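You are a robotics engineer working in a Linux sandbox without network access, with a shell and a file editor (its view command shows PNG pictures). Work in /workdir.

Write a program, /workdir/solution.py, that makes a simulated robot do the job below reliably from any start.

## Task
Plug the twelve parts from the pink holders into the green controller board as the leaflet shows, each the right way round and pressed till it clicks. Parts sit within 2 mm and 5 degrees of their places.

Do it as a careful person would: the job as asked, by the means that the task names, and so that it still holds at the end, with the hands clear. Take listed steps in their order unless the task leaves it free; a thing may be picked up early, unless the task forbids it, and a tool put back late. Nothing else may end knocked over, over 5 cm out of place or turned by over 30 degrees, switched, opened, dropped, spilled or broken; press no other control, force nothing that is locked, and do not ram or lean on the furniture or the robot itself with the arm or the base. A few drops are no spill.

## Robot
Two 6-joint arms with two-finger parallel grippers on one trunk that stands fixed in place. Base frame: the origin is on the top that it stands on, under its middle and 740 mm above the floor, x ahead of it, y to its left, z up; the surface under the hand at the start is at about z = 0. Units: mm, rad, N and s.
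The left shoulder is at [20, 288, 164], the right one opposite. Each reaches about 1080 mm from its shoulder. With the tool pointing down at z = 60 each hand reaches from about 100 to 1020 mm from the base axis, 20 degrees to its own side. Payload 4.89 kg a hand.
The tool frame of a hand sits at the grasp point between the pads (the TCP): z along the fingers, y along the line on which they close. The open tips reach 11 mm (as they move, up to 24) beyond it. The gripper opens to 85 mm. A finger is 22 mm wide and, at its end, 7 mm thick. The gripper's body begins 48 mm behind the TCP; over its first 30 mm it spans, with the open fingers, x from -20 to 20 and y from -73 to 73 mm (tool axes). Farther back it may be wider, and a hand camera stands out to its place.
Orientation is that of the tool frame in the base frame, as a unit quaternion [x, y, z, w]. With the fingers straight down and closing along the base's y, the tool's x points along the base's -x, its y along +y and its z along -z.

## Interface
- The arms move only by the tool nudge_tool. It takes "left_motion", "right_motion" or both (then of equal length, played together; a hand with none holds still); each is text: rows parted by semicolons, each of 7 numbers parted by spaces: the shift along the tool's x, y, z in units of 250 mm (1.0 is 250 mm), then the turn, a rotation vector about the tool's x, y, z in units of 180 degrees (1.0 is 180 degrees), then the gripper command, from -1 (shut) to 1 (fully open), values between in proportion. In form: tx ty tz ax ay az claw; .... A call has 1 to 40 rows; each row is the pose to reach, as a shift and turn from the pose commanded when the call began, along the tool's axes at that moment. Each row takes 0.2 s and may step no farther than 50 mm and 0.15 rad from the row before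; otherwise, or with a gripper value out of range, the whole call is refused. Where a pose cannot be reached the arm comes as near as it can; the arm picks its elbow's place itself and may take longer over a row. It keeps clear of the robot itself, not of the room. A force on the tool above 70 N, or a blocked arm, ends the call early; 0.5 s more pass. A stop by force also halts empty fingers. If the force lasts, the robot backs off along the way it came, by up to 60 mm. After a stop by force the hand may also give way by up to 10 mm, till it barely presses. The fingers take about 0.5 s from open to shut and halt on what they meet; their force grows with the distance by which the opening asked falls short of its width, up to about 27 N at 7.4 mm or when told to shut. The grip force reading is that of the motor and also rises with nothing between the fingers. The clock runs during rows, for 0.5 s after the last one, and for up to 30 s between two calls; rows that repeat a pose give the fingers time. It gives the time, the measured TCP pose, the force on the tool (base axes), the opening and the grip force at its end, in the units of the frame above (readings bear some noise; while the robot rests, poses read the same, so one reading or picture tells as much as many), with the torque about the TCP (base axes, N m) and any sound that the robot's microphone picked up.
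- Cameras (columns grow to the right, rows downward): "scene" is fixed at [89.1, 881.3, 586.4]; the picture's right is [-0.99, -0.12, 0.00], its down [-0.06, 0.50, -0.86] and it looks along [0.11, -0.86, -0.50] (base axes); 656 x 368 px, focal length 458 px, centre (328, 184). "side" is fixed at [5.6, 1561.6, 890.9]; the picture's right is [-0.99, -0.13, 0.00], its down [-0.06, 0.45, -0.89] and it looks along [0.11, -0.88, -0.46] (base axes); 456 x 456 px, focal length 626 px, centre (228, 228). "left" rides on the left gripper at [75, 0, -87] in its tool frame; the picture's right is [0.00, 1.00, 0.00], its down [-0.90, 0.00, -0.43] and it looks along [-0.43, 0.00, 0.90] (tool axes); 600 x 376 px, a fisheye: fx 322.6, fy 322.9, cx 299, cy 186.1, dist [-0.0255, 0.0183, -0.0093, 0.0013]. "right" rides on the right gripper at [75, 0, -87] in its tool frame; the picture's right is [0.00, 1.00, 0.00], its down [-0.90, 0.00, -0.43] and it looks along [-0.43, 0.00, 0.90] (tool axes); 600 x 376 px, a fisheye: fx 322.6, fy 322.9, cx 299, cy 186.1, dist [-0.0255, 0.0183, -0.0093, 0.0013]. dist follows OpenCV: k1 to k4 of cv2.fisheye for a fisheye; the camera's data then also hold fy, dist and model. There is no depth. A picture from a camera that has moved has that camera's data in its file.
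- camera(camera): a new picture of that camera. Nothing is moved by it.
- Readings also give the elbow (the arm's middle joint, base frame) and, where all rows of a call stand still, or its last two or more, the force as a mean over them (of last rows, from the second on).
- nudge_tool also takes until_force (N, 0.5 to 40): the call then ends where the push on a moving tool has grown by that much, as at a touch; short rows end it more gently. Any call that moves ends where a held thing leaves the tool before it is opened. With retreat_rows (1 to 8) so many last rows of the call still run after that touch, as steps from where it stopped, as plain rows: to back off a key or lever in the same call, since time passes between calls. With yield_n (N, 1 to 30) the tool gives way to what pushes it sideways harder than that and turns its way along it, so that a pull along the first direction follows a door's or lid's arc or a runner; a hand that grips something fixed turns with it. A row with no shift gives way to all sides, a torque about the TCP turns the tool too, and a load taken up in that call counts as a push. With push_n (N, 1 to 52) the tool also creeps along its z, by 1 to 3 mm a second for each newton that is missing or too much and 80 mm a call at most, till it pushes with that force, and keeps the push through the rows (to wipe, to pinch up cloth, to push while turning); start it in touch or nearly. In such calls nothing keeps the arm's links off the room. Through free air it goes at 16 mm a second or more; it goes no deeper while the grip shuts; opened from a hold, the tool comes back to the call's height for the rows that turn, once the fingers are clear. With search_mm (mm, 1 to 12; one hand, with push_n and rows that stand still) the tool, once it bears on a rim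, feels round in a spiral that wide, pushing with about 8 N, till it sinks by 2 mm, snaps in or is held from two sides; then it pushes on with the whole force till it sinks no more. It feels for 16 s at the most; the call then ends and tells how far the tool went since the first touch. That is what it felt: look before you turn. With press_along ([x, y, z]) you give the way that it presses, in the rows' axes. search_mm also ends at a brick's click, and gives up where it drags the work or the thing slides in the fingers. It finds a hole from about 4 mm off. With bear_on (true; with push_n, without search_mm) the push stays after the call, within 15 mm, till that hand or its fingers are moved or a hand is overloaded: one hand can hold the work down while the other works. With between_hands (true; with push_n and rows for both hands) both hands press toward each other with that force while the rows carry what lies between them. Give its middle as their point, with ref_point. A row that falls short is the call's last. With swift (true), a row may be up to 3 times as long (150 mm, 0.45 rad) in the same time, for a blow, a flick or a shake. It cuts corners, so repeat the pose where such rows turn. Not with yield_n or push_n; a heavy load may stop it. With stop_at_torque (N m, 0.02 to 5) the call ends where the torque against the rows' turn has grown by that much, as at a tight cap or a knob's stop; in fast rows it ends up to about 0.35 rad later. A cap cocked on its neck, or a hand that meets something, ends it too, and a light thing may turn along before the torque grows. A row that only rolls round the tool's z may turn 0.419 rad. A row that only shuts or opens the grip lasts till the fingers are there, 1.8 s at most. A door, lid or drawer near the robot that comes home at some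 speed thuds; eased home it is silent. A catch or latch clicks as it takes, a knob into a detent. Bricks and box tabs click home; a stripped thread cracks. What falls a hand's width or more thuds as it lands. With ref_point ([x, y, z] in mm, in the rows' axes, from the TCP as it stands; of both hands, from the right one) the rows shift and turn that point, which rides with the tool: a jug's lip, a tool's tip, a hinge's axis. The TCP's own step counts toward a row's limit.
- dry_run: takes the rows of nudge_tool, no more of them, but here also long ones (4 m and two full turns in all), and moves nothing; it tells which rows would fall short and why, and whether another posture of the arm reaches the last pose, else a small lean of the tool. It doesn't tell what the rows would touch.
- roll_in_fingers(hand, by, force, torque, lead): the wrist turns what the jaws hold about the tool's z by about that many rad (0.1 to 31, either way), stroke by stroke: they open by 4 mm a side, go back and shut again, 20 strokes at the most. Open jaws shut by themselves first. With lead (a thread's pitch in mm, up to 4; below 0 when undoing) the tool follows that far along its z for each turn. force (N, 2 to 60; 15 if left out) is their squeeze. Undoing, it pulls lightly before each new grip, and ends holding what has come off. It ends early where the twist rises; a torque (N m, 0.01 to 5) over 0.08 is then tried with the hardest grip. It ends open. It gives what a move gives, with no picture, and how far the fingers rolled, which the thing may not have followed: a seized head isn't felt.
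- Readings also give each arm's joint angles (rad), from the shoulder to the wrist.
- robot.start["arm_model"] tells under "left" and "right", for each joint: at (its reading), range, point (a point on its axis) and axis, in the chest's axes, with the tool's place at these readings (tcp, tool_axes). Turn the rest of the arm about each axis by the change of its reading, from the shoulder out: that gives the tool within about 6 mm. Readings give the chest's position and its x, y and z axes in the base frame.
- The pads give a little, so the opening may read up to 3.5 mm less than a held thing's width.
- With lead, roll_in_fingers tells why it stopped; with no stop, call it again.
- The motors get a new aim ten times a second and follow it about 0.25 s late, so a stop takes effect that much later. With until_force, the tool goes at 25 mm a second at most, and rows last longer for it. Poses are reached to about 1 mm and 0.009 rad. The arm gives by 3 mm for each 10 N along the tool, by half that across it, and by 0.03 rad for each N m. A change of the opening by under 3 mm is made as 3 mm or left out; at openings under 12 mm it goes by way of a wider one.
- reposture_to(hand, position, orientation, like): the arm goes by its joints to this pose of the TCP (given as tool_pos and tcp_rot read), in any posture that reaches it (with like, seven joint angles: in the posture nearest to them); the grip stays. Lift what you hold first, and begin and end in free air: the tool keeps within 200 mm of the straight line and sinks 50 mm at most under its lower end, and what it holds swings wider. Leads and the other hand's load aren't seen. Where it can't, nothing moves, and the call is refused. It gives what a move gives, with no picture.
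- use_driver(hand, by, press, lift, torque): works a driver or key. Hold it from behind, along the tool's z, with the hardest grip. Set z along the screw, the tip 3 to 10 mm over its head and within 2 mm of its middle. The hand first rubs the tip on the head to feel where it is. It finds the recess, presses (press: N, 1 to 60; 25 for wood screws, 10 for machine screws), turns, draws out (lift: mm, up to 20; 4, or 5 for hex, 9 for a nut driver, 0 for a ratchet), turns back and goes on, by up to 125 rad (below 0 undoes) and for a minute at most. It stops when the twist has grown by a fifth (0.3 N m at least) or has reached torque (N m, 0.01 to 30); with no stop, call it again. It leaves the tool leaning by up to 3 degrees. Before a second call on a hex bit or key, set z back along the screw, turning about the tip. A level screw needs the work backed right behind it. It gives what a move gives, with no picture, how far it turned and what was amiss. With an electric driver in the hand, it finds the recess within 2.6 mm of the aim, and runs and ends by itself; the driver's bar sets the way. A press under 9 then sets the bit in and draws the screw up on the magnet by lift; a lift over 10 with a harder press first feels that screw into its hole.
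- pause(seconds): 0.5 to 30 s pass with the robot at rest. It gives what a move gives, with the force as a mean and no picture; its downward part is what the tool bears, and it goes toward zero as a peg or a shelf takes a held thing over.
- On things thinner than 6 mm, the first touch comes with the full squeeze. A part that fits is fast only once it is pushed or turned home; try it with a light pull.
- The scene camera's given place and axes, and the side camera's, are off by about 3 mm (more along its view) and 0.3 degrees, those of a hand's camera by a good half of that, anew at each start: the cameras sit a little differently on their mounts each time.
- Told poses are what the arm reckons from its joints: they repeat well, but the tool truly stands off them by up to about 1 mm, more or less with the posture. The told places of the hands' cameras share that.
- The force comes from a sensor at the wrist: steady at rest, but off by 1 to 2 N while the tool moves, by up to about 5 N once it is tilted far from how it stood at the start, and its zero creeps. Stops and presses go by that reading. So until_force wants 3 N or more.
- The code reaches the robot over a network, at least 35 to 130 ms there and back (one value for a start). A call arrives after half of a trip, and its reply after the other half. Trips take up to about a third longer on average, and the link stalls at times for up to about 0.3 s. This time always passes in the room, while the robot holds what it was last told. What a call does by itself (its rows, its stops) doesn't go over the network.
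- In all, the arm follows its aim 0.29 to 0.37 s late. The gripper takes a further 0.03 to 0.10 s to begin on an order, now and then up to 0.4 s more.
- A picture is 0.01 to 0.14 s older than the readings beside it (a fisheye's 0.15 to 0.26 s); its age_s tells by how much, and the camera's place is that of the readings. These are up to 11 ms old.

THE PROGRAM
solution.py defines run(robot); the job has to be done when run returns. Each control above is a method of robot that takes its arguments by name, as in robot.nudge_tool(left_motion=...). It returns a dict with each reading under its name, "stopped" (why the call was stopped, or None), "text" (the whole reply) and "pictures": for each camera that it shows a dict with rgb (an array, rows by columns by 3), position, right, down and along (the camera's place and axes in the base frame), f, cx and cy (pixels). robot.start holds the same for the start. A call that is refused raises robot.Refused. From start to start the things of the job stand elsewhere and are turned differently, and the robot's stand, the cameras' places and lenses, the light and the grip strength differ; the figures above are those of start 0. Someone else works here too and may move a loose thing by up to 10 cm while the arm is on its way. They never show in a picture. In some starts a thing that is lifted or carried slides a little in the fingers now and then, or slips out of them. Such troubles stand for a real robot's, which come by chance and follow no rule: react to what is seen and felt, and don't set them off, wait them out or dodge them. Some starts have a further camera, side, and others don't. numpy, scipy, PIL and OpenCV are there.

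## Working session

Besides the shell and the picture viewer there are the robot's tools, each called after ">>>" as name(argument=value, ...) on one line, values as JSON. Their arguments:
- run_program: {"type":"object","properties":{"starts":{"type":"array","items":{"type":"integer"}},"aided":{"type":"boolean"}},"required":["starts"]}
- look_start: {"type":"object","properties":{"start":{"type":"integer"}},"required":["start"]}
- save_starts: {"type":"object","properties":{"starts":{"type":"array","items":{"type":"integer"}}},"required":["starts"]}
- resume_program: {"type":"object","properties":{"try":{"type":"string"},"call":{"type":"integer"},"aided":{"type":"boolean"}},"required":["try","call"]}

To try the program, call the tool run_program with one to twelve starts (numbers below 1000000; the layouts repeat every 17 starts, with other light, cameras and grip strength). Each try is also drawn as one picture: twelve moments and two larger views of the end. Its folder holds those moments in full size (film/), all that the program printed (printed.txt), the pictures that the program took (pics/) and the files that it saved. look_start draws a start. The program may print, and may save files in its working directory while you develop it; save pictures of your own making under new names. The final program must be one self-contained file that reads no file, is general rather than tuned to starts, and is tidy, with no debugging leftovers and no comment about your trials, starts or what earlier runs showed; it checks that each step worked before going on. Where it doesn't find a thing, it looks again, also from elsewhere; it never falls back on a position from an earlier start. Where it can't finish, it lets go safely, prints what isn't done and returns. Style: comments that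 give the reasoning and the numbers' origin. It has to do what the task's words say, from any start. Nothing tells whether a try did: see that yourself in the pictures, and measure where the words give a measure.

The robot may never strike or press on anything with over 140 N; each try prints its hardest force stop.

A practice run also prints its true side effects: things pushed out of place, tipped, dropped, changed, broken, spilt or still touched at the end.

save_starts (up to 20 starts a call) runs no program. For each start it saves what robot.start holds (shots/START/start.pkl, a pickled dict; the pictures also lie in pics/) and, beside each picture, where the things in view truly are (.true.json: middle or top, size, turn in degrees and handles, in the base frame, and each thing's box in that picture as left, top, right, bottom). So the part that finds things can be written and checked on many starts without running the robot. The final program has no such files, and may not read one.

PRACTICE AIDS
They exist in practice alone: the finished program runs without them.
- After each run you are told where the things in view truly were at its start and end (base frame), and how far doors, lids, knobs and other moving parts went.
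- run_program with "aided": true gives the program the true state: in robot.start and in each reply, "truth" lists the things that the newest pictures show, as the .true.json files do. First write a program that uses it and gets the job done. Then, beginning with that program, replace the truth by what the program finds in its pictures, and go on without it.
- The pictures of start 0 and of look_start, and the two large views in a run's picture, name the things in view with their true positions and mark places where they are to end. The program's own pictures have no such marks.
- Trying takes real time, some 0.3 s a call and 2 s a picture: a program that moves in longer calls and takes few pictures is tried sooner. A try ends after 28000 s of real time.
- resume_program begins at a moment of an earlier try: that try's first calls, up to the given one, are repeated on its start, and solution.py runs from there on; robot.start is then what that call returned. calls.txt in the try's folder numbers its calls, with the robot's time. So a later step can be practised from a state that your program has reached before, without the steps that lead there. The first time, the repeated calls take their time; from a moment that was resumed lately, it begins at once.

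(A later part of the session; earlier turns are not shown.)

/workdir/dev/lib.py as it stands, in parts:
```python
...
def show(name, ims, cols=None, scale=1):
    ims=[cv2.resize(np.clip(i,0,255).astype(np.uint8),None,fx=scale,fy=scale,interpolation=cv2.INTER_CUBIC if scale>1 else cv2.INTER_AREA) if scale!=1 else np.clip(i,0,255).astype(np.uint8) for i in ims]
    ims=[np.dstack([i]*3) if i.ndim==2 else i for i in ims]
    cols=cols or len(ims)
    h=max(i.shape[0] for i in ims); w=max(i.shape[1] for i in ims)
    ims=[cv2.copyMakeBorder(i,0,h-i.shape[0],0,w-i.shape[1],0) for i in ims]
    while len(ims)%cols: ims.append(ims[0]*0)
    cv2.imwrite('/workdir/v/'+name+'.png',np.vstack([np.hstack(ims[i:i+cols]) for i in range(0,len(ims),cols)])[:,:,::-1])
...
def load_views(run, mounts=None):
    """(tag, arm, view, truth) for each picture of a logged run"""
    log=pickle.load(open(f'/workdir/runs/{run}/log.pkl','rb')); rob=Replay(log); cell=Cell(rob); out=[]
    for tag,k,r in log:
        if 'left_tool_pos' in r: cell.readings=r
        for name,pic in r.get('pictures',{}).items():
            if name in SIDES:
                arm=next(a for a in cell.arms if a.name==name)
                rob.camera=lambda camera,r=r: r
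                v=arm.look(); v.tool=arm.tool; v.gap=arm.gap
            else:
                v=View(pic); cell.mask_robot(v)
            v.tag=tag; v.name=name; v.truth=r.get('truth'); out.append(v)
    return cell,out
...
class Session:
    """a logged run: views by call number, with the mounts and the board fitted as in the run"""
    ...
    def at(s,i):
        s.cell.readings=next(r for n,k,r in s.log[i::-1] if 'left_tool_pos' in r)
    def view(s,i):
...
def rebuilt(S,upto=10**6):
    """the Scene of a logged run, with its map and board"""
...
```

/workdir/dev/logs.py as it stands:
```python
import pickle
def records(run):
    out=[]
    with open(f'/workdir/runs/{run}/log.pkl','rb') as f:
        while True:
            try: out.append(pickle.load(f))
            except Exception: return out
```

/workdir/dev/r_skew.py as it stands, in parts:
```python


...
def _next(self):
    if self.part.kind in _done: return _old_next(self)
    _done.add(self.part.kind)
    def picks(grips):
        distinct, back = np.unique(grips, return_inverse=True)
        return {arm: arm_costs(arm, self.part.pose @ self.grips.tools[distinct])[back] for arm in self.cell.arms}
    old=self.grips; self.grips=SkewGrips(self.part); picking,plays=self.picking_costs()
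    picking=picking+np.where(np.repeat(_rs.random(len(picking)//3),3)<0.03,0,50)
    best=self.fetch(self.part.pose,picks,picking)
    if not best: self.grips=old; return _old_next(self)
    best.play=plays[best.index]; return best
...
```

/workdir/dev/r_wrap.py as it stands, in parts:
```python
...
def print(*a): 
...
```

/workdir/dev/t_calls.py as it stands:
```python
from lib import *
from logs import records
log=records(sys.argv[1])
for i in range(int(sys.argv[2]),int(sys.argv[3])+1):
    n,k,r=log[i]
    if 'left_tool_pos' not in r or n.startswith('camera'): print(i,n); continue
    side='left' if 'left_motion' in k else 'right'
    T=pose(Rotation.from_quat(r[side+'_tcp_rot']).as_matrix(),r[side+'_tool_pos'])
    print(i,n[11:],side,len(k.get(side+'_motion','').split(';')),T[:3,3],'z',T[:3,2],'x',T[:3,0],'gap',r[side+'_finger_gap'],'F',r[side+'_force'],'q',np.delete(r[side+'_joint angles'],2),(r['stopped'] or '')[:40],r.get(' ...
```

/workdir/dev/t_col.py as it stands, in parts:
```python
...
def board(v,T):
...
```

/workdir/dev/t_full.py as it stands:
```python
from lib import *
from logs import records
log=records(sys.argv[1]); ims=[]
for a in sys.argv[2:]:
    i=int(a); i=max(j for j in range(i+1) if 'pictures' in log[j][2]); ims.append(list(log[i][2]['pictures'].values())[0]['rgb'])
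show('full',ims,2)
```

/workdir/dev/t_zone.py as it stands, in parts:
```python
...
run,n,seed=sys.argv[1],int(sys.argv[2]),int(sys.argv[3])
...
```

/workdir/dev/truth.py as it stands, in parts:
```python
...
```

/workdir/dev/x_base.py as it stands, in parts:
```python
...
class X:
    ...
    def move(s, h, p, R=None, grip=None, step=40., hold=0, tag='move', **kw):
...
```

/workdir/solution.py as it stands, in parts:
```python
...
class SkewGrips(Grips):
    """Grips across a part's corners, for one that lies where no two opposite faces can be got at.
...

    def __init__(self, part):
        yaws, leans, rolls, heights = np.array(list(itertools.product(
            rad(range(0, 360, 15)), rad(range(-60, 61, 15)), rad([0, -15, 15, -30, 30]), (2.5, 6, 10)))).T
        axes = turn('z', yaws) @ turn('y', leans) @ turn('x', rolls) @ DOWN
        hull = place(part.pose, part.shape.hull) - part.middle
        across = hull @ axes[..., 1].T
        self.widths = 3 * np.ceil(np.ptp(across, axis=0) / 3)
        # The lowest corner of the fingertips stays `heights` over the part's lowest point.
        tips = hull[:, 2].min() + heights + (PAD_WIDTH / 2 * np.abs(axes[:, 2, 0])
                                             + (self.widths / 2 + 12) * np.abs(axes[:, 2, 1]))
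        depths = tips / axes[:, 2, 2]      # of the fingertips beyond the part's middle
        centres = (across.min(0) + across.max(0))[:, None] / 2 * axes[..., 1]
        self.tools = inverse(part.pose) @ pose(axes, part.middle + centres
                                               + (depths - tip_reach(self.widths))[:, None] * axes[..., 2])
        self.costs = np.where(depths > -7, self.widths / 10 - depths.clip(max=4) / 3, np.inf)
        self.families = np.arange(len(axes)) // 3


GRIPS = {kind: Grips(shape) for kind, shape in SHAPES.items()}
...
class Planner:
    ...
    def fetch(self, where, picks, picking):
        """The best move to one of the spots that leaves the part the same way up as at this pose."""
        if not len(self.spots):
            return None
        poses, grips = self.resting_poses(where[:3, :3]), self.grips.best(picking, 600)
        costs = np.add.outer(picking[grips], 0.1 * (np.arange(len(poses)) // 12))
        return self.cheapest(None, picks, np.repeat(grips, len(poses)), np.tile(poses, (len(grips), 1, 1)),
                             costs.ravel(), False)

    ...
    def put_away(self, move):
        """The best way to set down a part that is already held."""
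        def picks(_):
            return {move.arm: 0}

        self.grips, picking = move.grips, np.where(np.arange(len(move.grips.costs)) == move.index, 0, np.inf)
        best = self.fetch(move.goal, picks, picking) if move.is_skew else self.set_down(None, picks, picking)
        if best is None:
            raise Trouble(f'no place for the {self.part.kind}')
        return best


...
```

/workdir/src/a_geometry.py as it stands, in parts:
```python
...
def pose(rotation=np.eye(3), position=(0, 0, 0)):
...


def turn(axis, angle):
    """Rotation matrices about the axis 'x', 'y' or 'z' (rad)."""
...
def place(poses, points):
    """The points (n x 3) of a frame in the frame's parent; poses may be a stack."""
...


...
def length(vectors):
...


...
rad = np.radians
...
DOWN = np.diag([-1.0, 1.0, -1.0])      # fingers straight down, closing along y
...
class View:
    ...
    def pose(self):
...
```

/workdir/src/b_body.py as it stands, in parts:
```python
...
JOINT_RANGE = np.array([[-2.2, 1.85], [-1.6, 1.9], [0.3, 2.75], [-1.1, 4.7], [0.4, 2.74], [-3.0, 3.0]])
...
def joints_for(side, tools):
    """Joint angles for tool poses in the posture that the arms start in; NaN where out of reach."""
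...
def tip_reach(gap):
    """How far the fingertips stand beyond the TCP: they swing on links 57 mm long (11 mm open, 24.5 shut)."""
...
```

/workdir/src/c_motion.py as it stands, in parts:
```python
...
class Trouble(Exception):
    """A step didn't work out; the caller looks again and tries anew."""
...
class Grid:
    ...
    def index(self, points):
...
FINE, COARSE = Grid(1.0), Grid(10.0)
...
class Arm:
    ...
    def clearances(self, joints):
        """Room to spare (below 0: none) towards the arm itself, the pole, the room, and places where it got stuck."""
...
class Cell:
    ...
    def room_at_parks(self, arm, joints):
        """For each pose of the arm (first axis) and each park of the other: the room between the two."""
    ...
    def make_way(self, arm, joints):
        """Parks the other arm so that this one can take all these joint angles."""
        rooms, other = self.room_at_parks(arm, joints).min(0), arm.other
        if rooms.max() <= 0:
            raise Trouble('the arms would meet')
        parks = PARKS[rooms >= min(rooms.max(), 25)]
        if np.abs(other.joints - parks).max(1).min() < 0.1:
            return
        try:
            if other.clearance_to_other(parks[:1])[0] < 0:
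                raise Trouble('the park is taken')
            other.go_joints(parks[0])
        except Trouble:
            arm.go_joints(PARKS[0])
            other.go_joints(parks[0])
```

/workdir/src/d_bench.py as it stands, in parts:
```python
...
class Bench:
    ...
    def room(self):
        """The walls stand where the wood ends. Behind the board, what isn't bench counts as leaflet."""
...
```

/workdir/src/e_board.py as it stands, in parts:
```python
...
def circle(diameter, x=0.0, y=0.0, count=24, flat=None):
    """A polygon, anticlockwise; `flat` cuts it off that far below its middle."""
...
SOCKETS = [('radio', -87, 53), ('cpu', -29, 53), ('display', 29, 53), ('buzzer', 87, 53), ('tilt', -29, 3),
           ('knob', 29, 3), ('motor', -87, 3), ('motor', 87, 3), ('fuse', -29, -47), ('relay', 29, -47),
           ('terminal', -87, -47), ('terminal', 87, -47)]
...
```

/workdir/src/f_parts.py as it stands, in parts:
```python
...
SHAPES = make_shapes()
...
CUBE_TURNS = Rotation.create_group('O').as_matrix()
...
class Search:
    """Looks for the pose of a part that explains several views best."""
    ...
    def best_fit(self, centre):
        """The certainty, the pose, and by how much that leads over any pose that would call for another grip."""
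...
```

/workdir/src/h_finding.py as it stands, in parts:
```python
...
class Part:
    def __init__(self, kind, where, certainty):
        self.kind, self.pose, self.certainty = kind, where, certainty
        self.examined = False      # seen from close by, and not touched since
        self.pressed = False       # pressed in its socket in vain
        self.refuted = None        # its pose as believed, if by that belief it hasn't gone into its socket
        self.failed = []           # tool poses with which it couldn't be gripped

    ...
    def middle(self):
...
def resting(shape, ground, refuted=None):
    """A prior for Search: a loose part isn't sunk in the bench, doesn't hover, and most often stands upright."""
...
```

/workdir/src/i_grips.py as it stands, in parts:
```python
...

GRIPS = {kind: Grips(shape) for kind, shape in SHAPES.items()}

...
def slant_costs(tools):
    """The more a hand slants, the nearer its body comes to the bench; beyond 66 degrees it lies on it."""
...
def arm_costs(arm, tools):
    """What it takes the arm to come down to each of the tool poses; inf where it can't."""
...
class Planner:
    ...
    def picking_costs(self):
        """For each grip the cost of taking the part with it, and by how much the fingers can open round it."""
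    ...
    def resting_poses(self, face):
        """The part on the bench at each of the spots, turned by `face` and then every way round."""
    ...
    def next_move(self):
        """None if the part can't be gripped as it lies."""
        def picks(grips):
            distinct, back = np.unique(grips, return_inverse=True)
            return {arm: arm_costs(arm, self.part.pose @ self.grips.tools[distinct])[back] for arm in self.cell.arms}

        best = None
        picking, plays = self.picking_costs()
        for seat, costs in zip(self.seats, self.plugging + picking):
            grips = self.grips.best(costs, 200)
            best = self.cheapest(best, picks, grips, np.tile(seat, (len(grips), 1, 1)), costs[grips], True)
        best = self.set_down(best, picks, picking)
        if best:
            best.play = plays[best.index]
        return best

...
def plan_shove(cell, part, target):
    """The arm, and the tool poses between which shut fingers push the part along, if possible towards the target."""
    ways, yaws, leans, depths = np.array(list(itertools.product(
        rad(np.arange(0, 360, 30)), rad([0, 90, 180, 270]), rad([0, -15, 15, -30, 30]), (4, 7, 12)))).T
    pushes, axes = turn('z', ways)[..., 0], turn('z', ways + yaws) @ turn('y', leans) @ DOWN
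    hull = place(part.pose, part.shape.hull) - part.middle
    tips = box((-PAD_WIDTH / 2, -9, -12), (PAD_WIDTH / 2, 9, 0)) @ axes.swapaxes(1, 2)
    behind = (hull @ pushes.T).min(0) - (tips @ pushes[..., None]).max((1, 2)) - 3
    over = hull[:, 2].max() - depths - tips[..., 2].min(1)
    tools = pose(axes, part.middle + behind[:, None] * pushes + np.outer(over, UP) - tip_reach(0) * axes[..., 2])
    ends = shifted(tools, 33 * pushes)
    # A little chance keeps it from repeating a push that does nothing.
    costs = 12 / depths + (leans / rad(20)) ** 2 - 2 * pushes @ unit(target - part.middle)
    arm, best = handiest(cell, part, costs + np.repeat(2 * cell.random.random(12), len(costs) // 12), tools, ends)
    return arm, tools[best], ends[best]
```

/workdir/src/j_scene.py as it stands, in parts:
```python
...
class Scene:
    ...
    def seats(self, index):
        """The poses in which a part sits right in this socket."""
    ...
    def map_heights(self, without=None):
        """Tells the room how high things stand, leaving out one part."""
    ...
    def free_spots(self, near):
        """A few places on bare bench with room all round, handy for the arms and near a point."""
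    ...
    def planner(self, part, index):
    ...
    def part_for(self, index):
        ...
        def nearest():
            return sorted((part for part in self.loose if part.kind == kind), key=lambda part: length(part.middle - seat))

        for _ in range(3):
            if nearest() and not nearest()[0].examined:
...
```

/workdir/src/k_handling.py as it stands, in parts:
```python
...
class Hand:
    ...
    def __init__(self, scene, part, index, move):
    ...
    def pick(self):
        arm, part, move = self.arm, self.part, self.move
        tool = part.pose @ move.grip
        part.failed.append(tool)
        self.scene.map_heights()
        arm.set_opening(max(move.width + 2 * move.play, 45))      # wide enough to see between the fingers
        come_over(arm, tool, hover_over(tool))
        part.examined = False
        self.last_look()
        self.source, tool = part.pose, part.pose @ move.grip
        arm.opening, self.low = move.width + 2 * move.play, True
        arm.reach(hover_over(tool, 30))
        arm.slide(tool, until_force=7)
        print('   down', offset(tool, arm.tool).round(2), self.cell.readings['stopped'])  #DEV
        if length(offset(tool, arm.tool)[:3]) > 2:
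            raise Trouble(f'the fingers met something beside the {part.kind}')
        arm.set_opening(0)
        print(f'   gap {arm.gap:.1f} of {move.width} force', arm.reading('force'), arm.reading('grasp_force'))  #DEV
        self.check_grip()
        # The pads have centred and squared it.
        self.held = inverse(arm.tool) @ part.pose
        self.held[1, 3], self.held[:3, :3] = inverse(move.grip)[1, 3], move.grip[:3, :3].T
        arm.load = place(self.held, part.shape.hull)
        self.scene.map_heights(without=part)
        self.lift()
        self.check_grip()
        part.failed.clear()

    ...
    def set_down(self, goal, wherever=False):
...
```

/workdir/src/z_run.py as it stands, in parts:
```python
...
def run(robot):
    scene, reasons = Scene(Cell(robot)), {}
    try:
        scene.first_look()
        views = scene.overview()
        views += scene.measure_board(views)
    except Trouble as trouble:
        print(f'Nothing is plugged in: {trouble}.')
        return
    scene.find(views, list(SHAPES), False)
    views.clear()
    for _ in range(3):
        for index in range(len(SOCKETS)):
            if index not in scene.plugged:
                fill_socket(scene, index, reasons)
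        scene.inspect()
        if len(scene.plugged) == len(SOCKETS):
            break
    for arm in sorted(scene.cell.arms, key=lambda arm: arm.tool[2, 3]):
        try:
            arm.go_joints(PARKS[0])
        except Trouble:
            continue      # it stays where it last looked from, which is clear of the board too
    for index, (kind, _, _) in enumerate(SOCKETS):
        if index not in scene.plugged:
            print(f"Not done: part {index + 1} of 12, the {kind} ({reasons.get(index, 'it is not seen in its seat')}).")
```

```bash
cd /workdir; awk -F'[][]' '$2>=560 && $2<=600' runs/023_start2/out.txt | cut -c1-200; python dev/t_calls.py 023_start2 574 590 | cut -c1-220; grep -A12 "^\[[0-9]*\] ('terminal', -87" runs/019_start2/out.txt | cut -c1-170; for r in 13 9 12 4; do grep -B7 -E "recover from: .*(0 mm apart|lost its)" runs/023_start$r/out.txt | grep -E "move |gap|recover" | cut -c1-150; done
```

```text
[565]    held 0.25 slid 0.0 [-1.32 -1.38  0.  ] [-0.   1.2 -0. ]
[565]    board 0.47 [ 0.   -0.03  0.    0.    0.   -0.  ]
[566]    aim [-0.76  0.05  8.26]
[567]    push [ 1.14  0.15 -0.44] [-1.8  0.9  2.1] snap [[0.9, 0.2, -6.1]]  it sank and bears again, or is held from two sides; the com
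[569] ('terminal', -87, -47) 1317.9
[575]    examine terminal n2 [ 173.2 -494.5   10.9] yaw 60 z 1.00 c 0.40 lead 0.10
[575]       truth [('terminal', [173.0, -495.0, 11.0], 61.0, 0)]
[575]    move right cost 8.6 plugs False SKEW width 33.0 play 5.0 lean 47 tilt 47 goal tilt 47 [ 454. -224.    0.]
[579]    hover 0.51 [-0.6  -0.63  0.    0.    0.    0.76]
[581]    down [-0.27  0.28  0.31  0.   -0.01  0.  ] None
[582]    gap 0.0 of 33.0 force [ 1.5  3.3 -2.5] 22.3
[582]    recover from: the fingers stand 0 mm apart, which is not the terminal
[584] TROUBLE the fingers stand 0 mm apart, which is not the terminal
[590]    examine terminal n2 [ 134.4 -485.7    7.3] yaw -133 z 0.29 c 0.15 lead 0.06
[593]    examine terminal n3 [ 135.8 -487.6    7.5] yaw 48 z 0.00 c 0.40 lead 0.20
[593]       truth [('terminal', [135.0, -488.0, 8.0], 48.0, 90)]
[595] TROUBLE no way to get at the terminal
[600]    examine terminal n2 [ 135.6 -487.2    7.5] yaw 48 z 0.00 c 0.36 lead 0.21
574 examine/see/go/go_joints right 16 [ 156.2 -562.6   60.9] z [-0.5  -0.   -0.86] x [ 0.86  0.   -0.5 ] gap 85.3 F [0.8, 2.3, -0.8] q [-1.12 -0.41  2.7   2.05  2.04  2.08]  
575 camera:work_on/part_for/examine/see/look
576 work_on/work/pick/set_opening right 3 [ 156.2 -562.5   60.9] z [-0.5  -0.   -0.87] x [ 0.87  0.   -0.5 ] gap 45.2 F [0.6, 2.6, -0.8] q [-1.12 -0.41  2.7   2.05  2.04  2.08]  
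577 pick/come_over/go/go_joints right 15 [ 181.8 -516.8   96.5] z [-0.62 -0.1  -0.78] x [-0.17  0.98  0.02] gap 45.2 F [1.0, 3.2, -1.6] q [-0.76 -0.39  2.58  1.74  2.09  0.75]  
578 pick/come_over/go/go_joints right 14 [ 191.7 -479.    76.3] z [-0.68 -0.26 -0.68] x [-0.71  0.01  0.71] gap 45.2 F [1.4, 3.4, -1.7] q [-0.45 -0.21  2.58  1.73  2.13 -0.37]  
579 camera:fill_socket/work_on/work/pick/last_look/look
580 work/pick/reach/slide right 2 [ 193.8 -482.5   61.2] z [-0.68 -0.27 -0.68] x [-0.7  -0.01  0.71] gap 42.4 F [1.7, 3.7, -1.8] q [-0.46 -0.16  2.6   1.81  2.14 -0.4 ]  
581 work_on/work/pick/slide right 3 [ 194.  -487.6   31.2] z [-0.67 -0.27 -0.69] x [-0.71 -0.01  0.7 ] gap 42.4 F [2.3, 3.6, -3.1] q [-0.47 -0.05  2.64  1.98  2.15 -0.41]  
582 work_on/work/pick/set_opening right 3 [ 194.1 -487.6   31.4] z [-0.67 -0.27 -0.69] x [-0.71 -0.01  0.7 ] gap 0.0 F [1.5, 3.3, -2.5] q [-0.47 -0.05  2.64  1.98  2.15 -0.41]  
583 work/recover/let_go/set_opening right 3 [ 194.1 -487.6   31.3] z [-0.67 -0.27 -0.69] x [-0.71 -0.01  0.7 ] gap 43.2 F [1.3, 3.4, -2.5] q [-0.47 -0.05  2.64  1.98  2.15 -0.41]  
584 recover/let_go/reach/slide right 6 [ 192.2 -479.    75.7] z [-0.67 -0.27 -0.69] x [-0.71 -0.01  0.7 ] gap 43.2 F [1.7, 3.5, -2.8] q [-0.45 -0.22  2.58  1.74  2.14 -0.39]  
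585 examine/see/set_opening right 3 [ 192.2 -479.    75.7] z [-0.67 -0.27 -0.69] x [-0.71 -0.01  0.7 ] gap 84.8 F [1.7, 3.5, -3.0] q [-0.45 -0.22  2.58  1.74  2.14 -0.39]  
586 examine/see/go/go_joints right 6 [ 220.3 -496.    53. ] z [-0.26  0.   -0.97] x [-0.97  0.    0.26] gap 84.8 F [-0.6, 2.0, -1.1] q [-0.93 -0.57  2.73  2.    1.78 -0.91]  
587 camera:work_on/part_for/examine/see/look
588 examine/see/go/go_joints right 14 [ 204.3 -548.   153.5] z [-0.39 -0.17 -0.91] x [ 0.21  0.94 -0.27] gap 85.3 F [0.6, 2.1, -1.9] q [-0.9  -0.65  2.53  1.76  2.    0.96]  
589 examine/see/go/go_joints right 13 [ 193.7 -562.1   61.8] z [-0.43 -0.25 -0.87] x [ 0.75  0.43 -0.5 ] gap 84.8 F [0.4, 2.3, -1.0] q [-0.89 -0.4   2.75  2.26  2.09  1.75]  
590 camera:work_on/part_for/examine/see/look
[373] ('terminal', -87, -47) 861.0
[379]    examine terminal n2 [ 173.6 -494.9   10.9] yaw 62 z 1.00 c 0.47 lead 0.11 [0.29 0.02 0.43 0.09]
[379]       truth [('terminal', [173.0, -495.0, 11.0], 61.0, 0)]
[379]    move right cost 8.4 plugs False width 24.0 play 5.0 lean 30 tilt 30 goal tilt 30 [ 450. -224.    0.]
[383]    hover 0.37 [-0.52  0.49 -0.   -0.   -0.   -0.07]
[385]    down [ 0.09 -0.5   0.33  0.   -0.    0.  ] None
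[386]    gap 23.9 of 24.0 force [-0.2  2.9 -0.1] 29.9
[388]    STOPPED stopped in row 15 (right hand): the held thing left the tool; the commanded pose is now the measured one
[388]    recover from: the right hand has lost its load
[389] TROUBLE the right hand has lost its load
[394]    examine terminal n2 [ 339.9 -634.9   12. ] yaw 72 z -0.00 c 0.30 lead 0.15 [0.13 0.06 0.28 0.11]
[396]    examine terminal n3 [ 340.2 -634.9   12. ] yaw -109 z 0.00 c 0.22 lead 0.17 [-0.05  0.04  0.27  0.15]
[398]    examine terminal n4 [ 340.  -634.9   12. ] yaw -106 z 0.00 c 0.23 lead 0.13 [0.04 0.03 0.27 0.08]
[40]    move left cost 2.6 plugs False SKEW width 27.0 play 5.0 lean 30 tilt 30 goal tilt 30 [ 486. -348.    0.]
[48]    gap 20.0 of 27.0 force [-0.5  0.3  1.1] 32.3
[53]    recover from: the fingers stand 0 mm apart, which is not the radio
[209]    move right cost 0.8 plugs False SKEW width 21.0 play 5.0 lean 180 tilt 0 goal tilt 0 [ 486. -348.   19.]
[215]    gap 20.0 of 21.0 force [-0.2 -0.7  0.5] 32.1
[217]    recover from: the right hand has lost its load
[231]    move right cost 1.1 plugs False SKEW width 24.0 play 5.0 lean 180 tilt 0 goal tilt 0 [ 486. -348.   19.]
[237]    gap 20.0 of 24.0 force [-0.2  0.   0.2] 31.6
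[240]    recover from: the fingers stand 0 mm apart, which is not the radio
[45]    move right cost 5.8 plugs False SKEW width 36.0 play 5.0 lean 64 tilt 15 goal tilt 15 [ 411. -374.    7.]
[52]    gap 0.0 of 36.0 force [-4.3  0.5 14.7] 22.2
[52]    recover from: the fingers stand 0 mm apart, which is not the radio
[241]    move right cost 9.0 plugs False SKEW width 24.0 play 2.5 lean 15 tilt 15 goal tilt 15 [ 406. -372.    0.]
[248]    gap 0.0 of 24.0 force [ 0.4 -0.7  0.2] 23.4
[248]    recover from: the fingers stand 0 mm apart, which is not the tilt
[321]    move right cost 7.2 plugs False SKEW width 39.0 play 5.0 lean 47 tilt 47 goal tilt 47 [ 406. -368.    0.]
[328]    gap 13.2 of 39.0 force [1.6 2.3 9.8] 31.9
[329]    recover from: the right hand has lost its load
[65]    move right cost 2.0 plugs True width 20.0 play 5.0 lean 0 tilt 0 goal tilt 0 [363.  98.  13.]
[71]    gap 19.9 of 20.0 force [ 1.2 -0.7 -0.6] 36.5
[72]    recover from: the right hand has lost its load
[441]    move right cost 8.1 plugs False SKEW width 36.0 play 2.5 lean 104 tilt 15 goal tilt 15 [ 463. -329.    5.]
[448]    gap 0.0 of 36.0 force [-0.3 -1.1 -0.1] 20.2
[448]    recover from: the fingers stand 0 mm apart, which is not the fuse
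[251]    move right cost 2.4 plugs False SKEW width 24.0 play 5.0 lean 15 tilt 15 goal tilt 15 [498. 192.   0.]
[259]    gap 22.0 of 24.0 force [-1.   0.3  0.8] 24.3
[261]    recover from: the right hand has lost its load
[365]    move left cost 2.0 plugs True width 28.0 play 5.0 lean 0 tilt 0 goal tilt 0 [ 313. -177.   13.]
[372]    gap 28.1 of 28.0 force [-0.3  0.   0.8] 24.3
[374]    recover from: the left hand has lost its load
[497]    move left cost 1.1 plugs True width 17.0 play 5.0 lean 0 tilt 0 goal tilt 0 [ 263. -119.   13.]
[505]    gap 17.1 of 17.0 force [ 0.3 -0.1  0.2] 24.0
[506]    recover from: the left hand has lost its load
[522]    move left cost 1.1 plugs True width 17.0 play 5.0 lean 0 tilt 0 goal tilt 0 [ 263. -119.   13.]
[530]    gap 17.1 of 17.0 force [ 0.5 -0.1  0.9] 23.9
[532]    recover from: the left hand has lost its load
```

```bash
cd /workdir; python dev/t_full.py 023_start2 600 603 605 612
```

```text
(no output)
```

View /workdir/v/full.png

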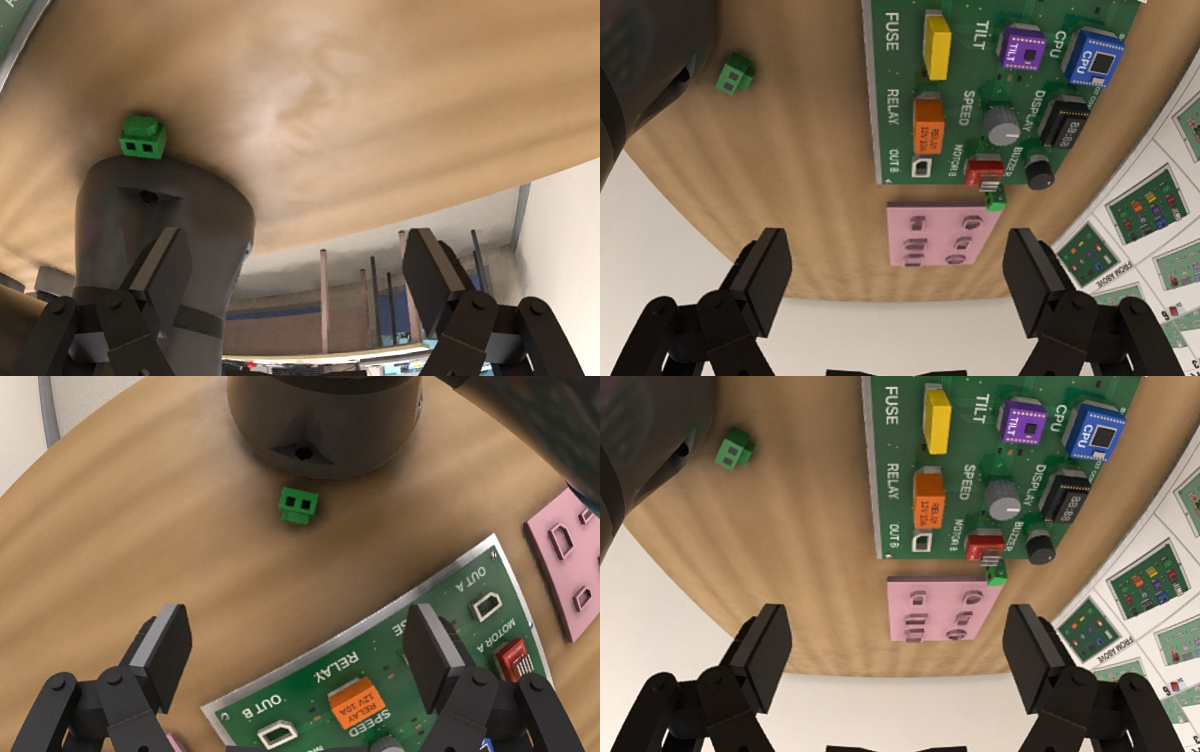

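```bash
cd /workdir; cat > dev/t_awk3.py <<'E'
from lib import *
S=Session('023_start2'); sc=rebuilt(S); room=S.cell.room
V=[S.view(i) for i in (598,600,603) if 'pictures' in S.log[i][2]]
c=np.array([135.7,-487.3,7.5]); part=Part('terminal',None,1)
cert,part.pose,lead=Search(SHAPES['terminal'],V,c,resting(SHAPES['terminal'],room.near*0)).best_fit(c); print(cert,lead)
part.examined=True; sc.loose=[part]; S.at(603)
P=sc.planner(part,10)
for g in (P.grips,SkewGrips(part)):
    P.grips=g; tools=part.pose@g.tools; sl=slant_costs(tools)+g.costs; costs,plays=P.picking_costs(); print(len(tools),'slant',np.isfinite(sl).sum(),'room ok',np.isfinite(costs).sum())
    for name,ok in (('slant',np.isfinite(sl)),('room',np.isfinite(costs))):
      for arm in S.cell.arms:
        a=arm_costs(arm,tools[ok]); print(' ',name,arm.name,np.isfinite(a).sum())
        q=joints_for(arm.side,tools[ok]); v=np.isfinite(q).all(1)
        if v.any():
            cl=arm.clearances(q[v]); rng=np.minimum(q[v]-JOINT_RANGE[:,0],JOINT_RANGE[:,1]-q[v]).min(1); oth=S.cell.room_at_parks(arm,q[v]).max(1)
            for j in np.argsort(-np.minimum(np.minimum(cl.min(0),oth),rng*200))[:2]: print('     ',cl[:,j],oth[j].round(),rng[j].round(2),tools[ok][v][j][:3,2],q[v][j])
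im=np.dstack([room.near.clip(0,60)*3]*3); r,cc=FINE.index(c); cv2.circle(im,(int(cc),int(r)),12,(0,255,0),2); r,cc=FINE.index(np.array([60,-420.])); cv2.circle(im,(int(cc),int(r)),75,(255,0,0),1)
show('map',[im[::-1,::-1][650:1100,1400:1900]])
E
python dev/t_awk3.py
```

```text
0.32643416076456416 0.20309417665208182
4895 slant 1151 room ok 167
  slant left 0
      [123.54  19.88 608.95  -9.06] -60.0 0.22 [-0.58 -0.64 -0.5 ] [ 1.08  1.11  1.2   2.85  0.62 -0.94]
      [123.54  19.88 608.95  -9.06] -60.0 0.22 [-0.58 -0.64 -0.5 ] [1.08 1.11 1.2  2.85 0.62 2.2 ]
  slant right 58
      [ 14.71 261.54 177.47  17.2 ] 598.0 0.26 [-0.64  0.58 -0.5 ] [-1.14  0.21  2.49  1.7   1.92 -0.21]
      [ 14.74 261.54 177.51  17.22] 598.0 0.07 [-0.64  0.58 -0.5 ] [-1.14  0.21  2.49  1.7   1.92  2.93]
  room left 0
      [ 77.99 -90.23 752.91  52.  ] -83.0 -0.04 [-0.  0. -1.] [1.34 1.3  0.26 1.57 1.57 0.6 ]
      [ 77.99 -90.23 752.91  52.  ] -47.0 -0.03 [-0.  0. -1.] [ 1.34  1.3   0.27  1.57  1.57 -2.54]
  room right 3
      [  4.26 262.99 168.23  29.19] 592.0 0.24 [-0.64  0.58 -0.5 ] [-1.15  0.15  2.51  1.66  1.93 -0.22]
      [  4.21 263.14 167.27  22.86] 599.0 0.23 [-0.64  0.58 -0.5 ] [-1.16  0.17  2.52  1.69  1.93 -0.22]
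3240 slant 552 room ok 186
  slant left 0
      [ 98.96 -37.94 711.46  52.  ] -34.0 0.41 [-0.31 -0.19 -0.93] [ 1.23  1.11  0.71  1.91  1.21 -2.12]
      [117.48  -0.16 736.85  52.  ] -39.0 0.22 [-0.68 -0.18 -0.71] [1.13 1.25 0.52 1.6  0.8  1.32]
  slant right 0
      [  3.85 269.05 133.23  52.  ] 509.0 0.13 [-0.5   0.5  -0.71] [-1.24 -0.09  2.62  1.8   1.89 -0.33]
      [  3.85 269.05 133.23  52.  ] 509.0 0.13 [-0.5   0.5  -0.71] [-1.24 -0.09  2.62  1.8   1.89  2.81]
  room left 0
      [ 98.96 -37.94 711.46  52.  ] -34.0 0.41 [-0.31 -0.19 -0.93] [ 1.23  1.11  0.71  1.91  1.21 -2.12]
      [117.48  -0.16 736.85  52.  ] -39.0 0.22 [-0.68 -0.18 -0.71] [1.13 1.25 0.52 1.6  0.8  1.32]
  room right 0
      [  3.85 269.05 133.23  52.  ] 509.0 0.13 [-0.5   0.5  -0.71] [-1.24 -0.09  2.62  1.8   1.89 -0.33]
      [  3.85 269.05 133.23  52.  ] 509.0 0.13 [-0.5   0.5  -0.71] [-1.24 -0.09  2.62  1.8   1.89  2.81]
```

View /workdir/v/map.png

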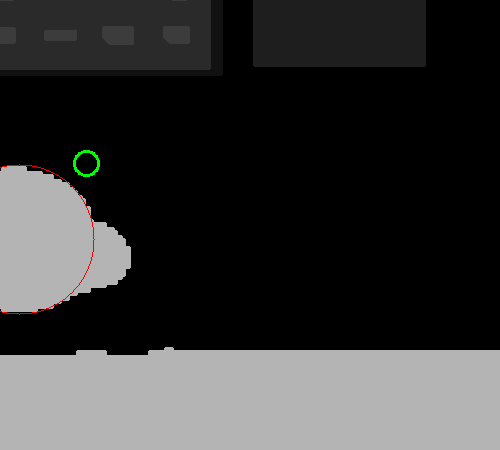

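```bash
cd /workdir; python - <<'E'
def sub(p,*pairs):
    s=open(p).read()
    for a,b,*n in pairs:
        assert s.count(a)==(n[0] if n else 1),(p,a,s.count(a)); s=s.replace(a,b)
    open(p,'w').write(s)
s=open('src/i_grips.py').read()
a=s.index("    def __init__(self, part):\n        yaws, leans, rolls, heights"); b=s.index("GRIPS = {kind")
s=s[:a]+'''    def __init__(self, part):
        yaws, leans, rolls, asides, depths = np.array(list(itertools.product(
            rad(range(0, 360, 15)), rad(range(-60, 61, 15)), rad([0, -20, 20]), (0, 5, 9), (-1, 3, 6)))).T
        shape = part.shape
        axes = part.pose[:3, :3].T @ turn('z', yaws) @ turn('y', leans) @ turn('x', rolls) @ DOWN
        closing = axes[..., 1]
        across = (shape.hull - shape.middle) @ closing.T
        self.widths = 3 * np.ceil(np.ptp(across, axis=0) / 3)
        # The fingertips go `depths` beyond the part's middle; leaning ones take it nearer to their lower edge.
        shifts = np.c_[asides * np.sign(leans), (across.min(0) + across.max(0)) / 2, depths - tip_reach(self.widths)]
        self.tools = pose(axes, shape.middle + (axes @ shifts[..., None])[..., 0])
        # The more skew and the shallower a grip is, the likelier the pads squeeze the part out.
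        square = np.maximum(np.abs(closing).max(1), length(closing[:, :2]) * shape.is_round)
        self.costs = (np.arccos(square.clip(max=1)) / rad(13)) ** 2 + (6 - depths) ** 2 / 10 + (asides / 5) ** 2
        self.families = np.arange(len(axes)) // 9


'''+s[b:]
open('src/i_grips.py','w').write(s)
sub('src/i_grips.py',
("""        poses, grips = self.resting_poses(where[:3, :3]), self.grips.best(picking, 600)
""","""        some = np.nonzero(np.isfinite(picking))[0]
        in_reach = picking.copy()
        in_reach[some] += np.min(list(picks(some).values()), 0)
        poses, grips = self.resting_poses(where[:3, :3]), self.grips.best(in_reach, 60)
"""),
("""        best = self.set_down(best, picks, picking)
        if not best:
            self.grips = SkewGrips""","""        best = self.set_down(best, picks, picking) or self.fetch(self.part.pose, picks, picking)
        if not best:
            self.grips = SkewGrips"""),
("""        best = self.fetch(move.goal, picks, picking) if move.is_skew else self.set_down(None, picks, picking)
""","""        best = None if move.is_skew else self.set_down(None, picks, picking)
        best = best or self.fetch(move.goal, picks, picking)
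"""),
("rad([0, 90, 180, 270]), rad([0, -15, 15, -30, 30]), (4, 7, 12)","rad([0, 90, 180, 270]), rad(range(-60, 61, 15)), (4, 7, 12)"))
sub('src/h_finding.py',
("""        self.failed = []  ""","""        self.cornered = False      # lying where the fingers have found no way to it
        self.failed = []  """))
sub('src/j_scene.py',
("""            return sorted((part for part in self.loose if part.kind == kind), key=lambda part: length(part.middle - seat))
""","""            return sorted((part for part in self.loose if part.kind == kind),
                          key=lambda part: (part.cornered, length(part.middle - seat)))
"""))
sub('src/k_handling.py',
("""    part.examined = False
    arm, tool, end = plan_shove(scene.cell, part, (scene.free_spots(part.middle) + [scene.board[:3, 3]])[0])
""","""    part.examined, part.cornered = False, True
    arm, tool, end = plan_shove(scene.cell, part, (scene.free_spots(part.middle) + [scene.board[:3, 3]])[0])
    part.cornered = False
"""))
sub('dev/r_skew.py',("len(picking)//3),3)<0.03","len(picking)//9),9)<0.04"))
E
python dev/build.py && python dev/lint.py
cat >> dev/t_awk3.py <<'E'
t0=time.time(); m=sc.planner(part,10).next_move(); print(m and (m.arm.name,m.cost,m.is_skew,m.width,(part.pose@m.grip).round(2)),time.time()-t0)
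g=SkewGrips(part); T=part.pose@g.tools; tip=T[:,:3,3]+T[:,:3,2]*tip_reach(g.widths)[:,None]; print('tip z by aside, lean60',tip[3:9:3+0,2],tip[:9,2].round(1),tip[8*27:8*27+9,2].round(1))
E
python dev/t_awk3.py | tail -8; (python dev/t_zone.py 022_start13 120 1 &  python dev/t_zone.py 023_start2 120 2; wait)
```

```text
  room right 3
      [  6.17 266.71 171.09  23.35] 602.0 0.24 [-0.61  0.61 -0.5 ] [-1.19  0.18  2.51  1.68  1.91 -0.21]
      [  5.29 269.05 172.38  20.41] 614.0 0.26 [-0.53  0.7  -0.47] [-1.28  0.2   2.49  1.64  1.89 -0.37]
('right', np.float64(9.433743179652359), False, np.float64(24.0), array([[  -0.37,    0.67,   -0.64,  147.18],
       [   0.34,    0.74,    0.58, -497.57],
       [   0.87,    0.  ,   -0.5 ,   23.86],
       [   0.  ,    0.  ,    0.  ,    1.  ]])) 0.28275442123413086
tip z by aside, lean60 [12.33 15.79] [ 8.   6.   4.5 12.3 10.3  8.8 15.8 13.8 12.3] [ 8.   6.   4.5 12.3 10.3  8.8 15.8 13.8 12.3]
{'move': 100, 'skew': 12, 'shove': 2, 'stuck': 6} 66.65881729125977
{'move': 90, 'skew': 13, 'shove': 0, 'stuck': 17} 82.25008916854858
```

```bash
cd /workdir; python - <<'E'
import pickle,numpy as np
for f in ('/tmp/zone_022_start13_1.pkl','/tmp/zone_023_start2_2.pkl'):
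    print([(k[:3],int(p[0]),int(p[1])) for r,k,T,p in pickle.load(open(f,'rb')) if r=='stuck'])
E
cat > dev/t_onboard.py <<'E'
from lib import *
# parts dropped on or beside the board and the holders
run,n,seed=sys.argv[1],int(sys.argv[2]),int(sys.argv[3])
S=Session(run); sc=rebuilt(S); room=S.cell.room; rng=np.random.default_rng(seed); out=[]
while len(out)<n:
    index=rng.integers(12); kind=SOCKETS[index][0]; sh=SHAPES[kind]; sc.loose=[]
    sc.plugged={i:Part(SOCKETS[i][0],sc.seats(i)[0],1) for i in range(index)}
    for q in sc.plugged.values(): q.examined=True
    sc.map_heights(); base=room.near
    p=place(S.board,np.array([[rng.uniform(-175,175),rng.uniform(-100,100),0]]))[0]
    R=turn('z',rng.uniform(0,7))@CUBE_TURNS[rng.integers(24)]; T=pose(R,p-R@sh.middle)
    pts=place(T,sh.points); T[2,3]+=(base[FINE.index(pts)]-pts[:,2]).max()
    low=place(T,sh.hull)[:,2].min()
    if low>21: continue
    part=Part(kind,T,1); part.examined=True; sc.loose=[part]
    try:
        m=sc.planner(part,index).next_move()
        if m: r='skew' if m.is_skew else 'move'
        else:
            sc.map_heights(); plan_shove(S.cell,part,(sc.free_spots(part.middle)+[sc.board[:3,3]])[0]); r='shove'
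    except Stuck: r='stuck'
    out.append(r)
    if r!='move': print(r,kind,index,part.middle.round(),round(low),T[2,2].round(1))
print({k:out.count(k) for k in('move','skew','shove','stuck')})
E
(python dev/t_onboard.py 022_start13 80 1 &  python dev/t_onboard.py 023_start2 80 2; wait)
```

```text
[('fus', 663, -180), ('mot', -47, -72), ('mot', 177, -624), ('ter', 664, -114), ('mot', -58, -460), ('fus', 117, -608), ('buz', 673, -219), ('ter', 566, 442), ('ter', 669, 418), ('kno', 138, 480), ('mot', 668, 330), ('kno', 195, -604), ('ter', 139, -424), ('ter', 374, 518), ('kno', 679, 408), ('rad', 643, -628), ('buz', 677, -198)]
[('mot', 449, 343), ('ter', 502, 22), ('cpu', 663, -384), ('fus', 3, -357), ('rel', 479, 366), ('mot', -38, -337)]
skew terminal 11 [ 332. -378.   22.] 14 0.0
skew terminal 11 [ 247. -481.   22.] 14 0.0
{'move': 78, 'skew': 2, 'shove': 0, 'stuck': 0}
skew relay 9 [282. -94.  23.] 14 0.0
{'move': 79, 'skew': 1, 'shove': 0, 'stuck': 0}
```

```bash
cd /workdir; python - <<'E'
def sub(p,*pairs):
    s=open(p).read()
    for a,b,*n in pairs:
        assert s.count(a)==(n[0] if n else 1),(p,a,s.count(a)); s=s.replace(a,b)
    open(p,'w').write(s)
sub('src/c_motion.py',
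("""        if rooms.max() <= 0:
            raise Trouble('the arms would meet')
""","""        if not rooms.max() > 0:      # NaN stands for a pose out of reach
            raise Trouble(f'no room for the {arm.name} arm')
"""))
sub('src/z_run.py',
("""            print(f"Not done: part {index + 1} of 12, the {kind} ({reasons.get(index, 'it is not seen in its seat')}).")
""","""            reason = reasons.get(index, 'time has run out' if scene.cell.is_late else 'it is not seen in its seat')
            print(f'Not done: part {index + 1} of 12, the {kind} ({reason}).')
"""))
E
python dev/build.py && python dev/lint.py; cp solution.py /tmp/final_024.py; python dev/build.py dev/r_wrap.py
```

```text
(no output)
```

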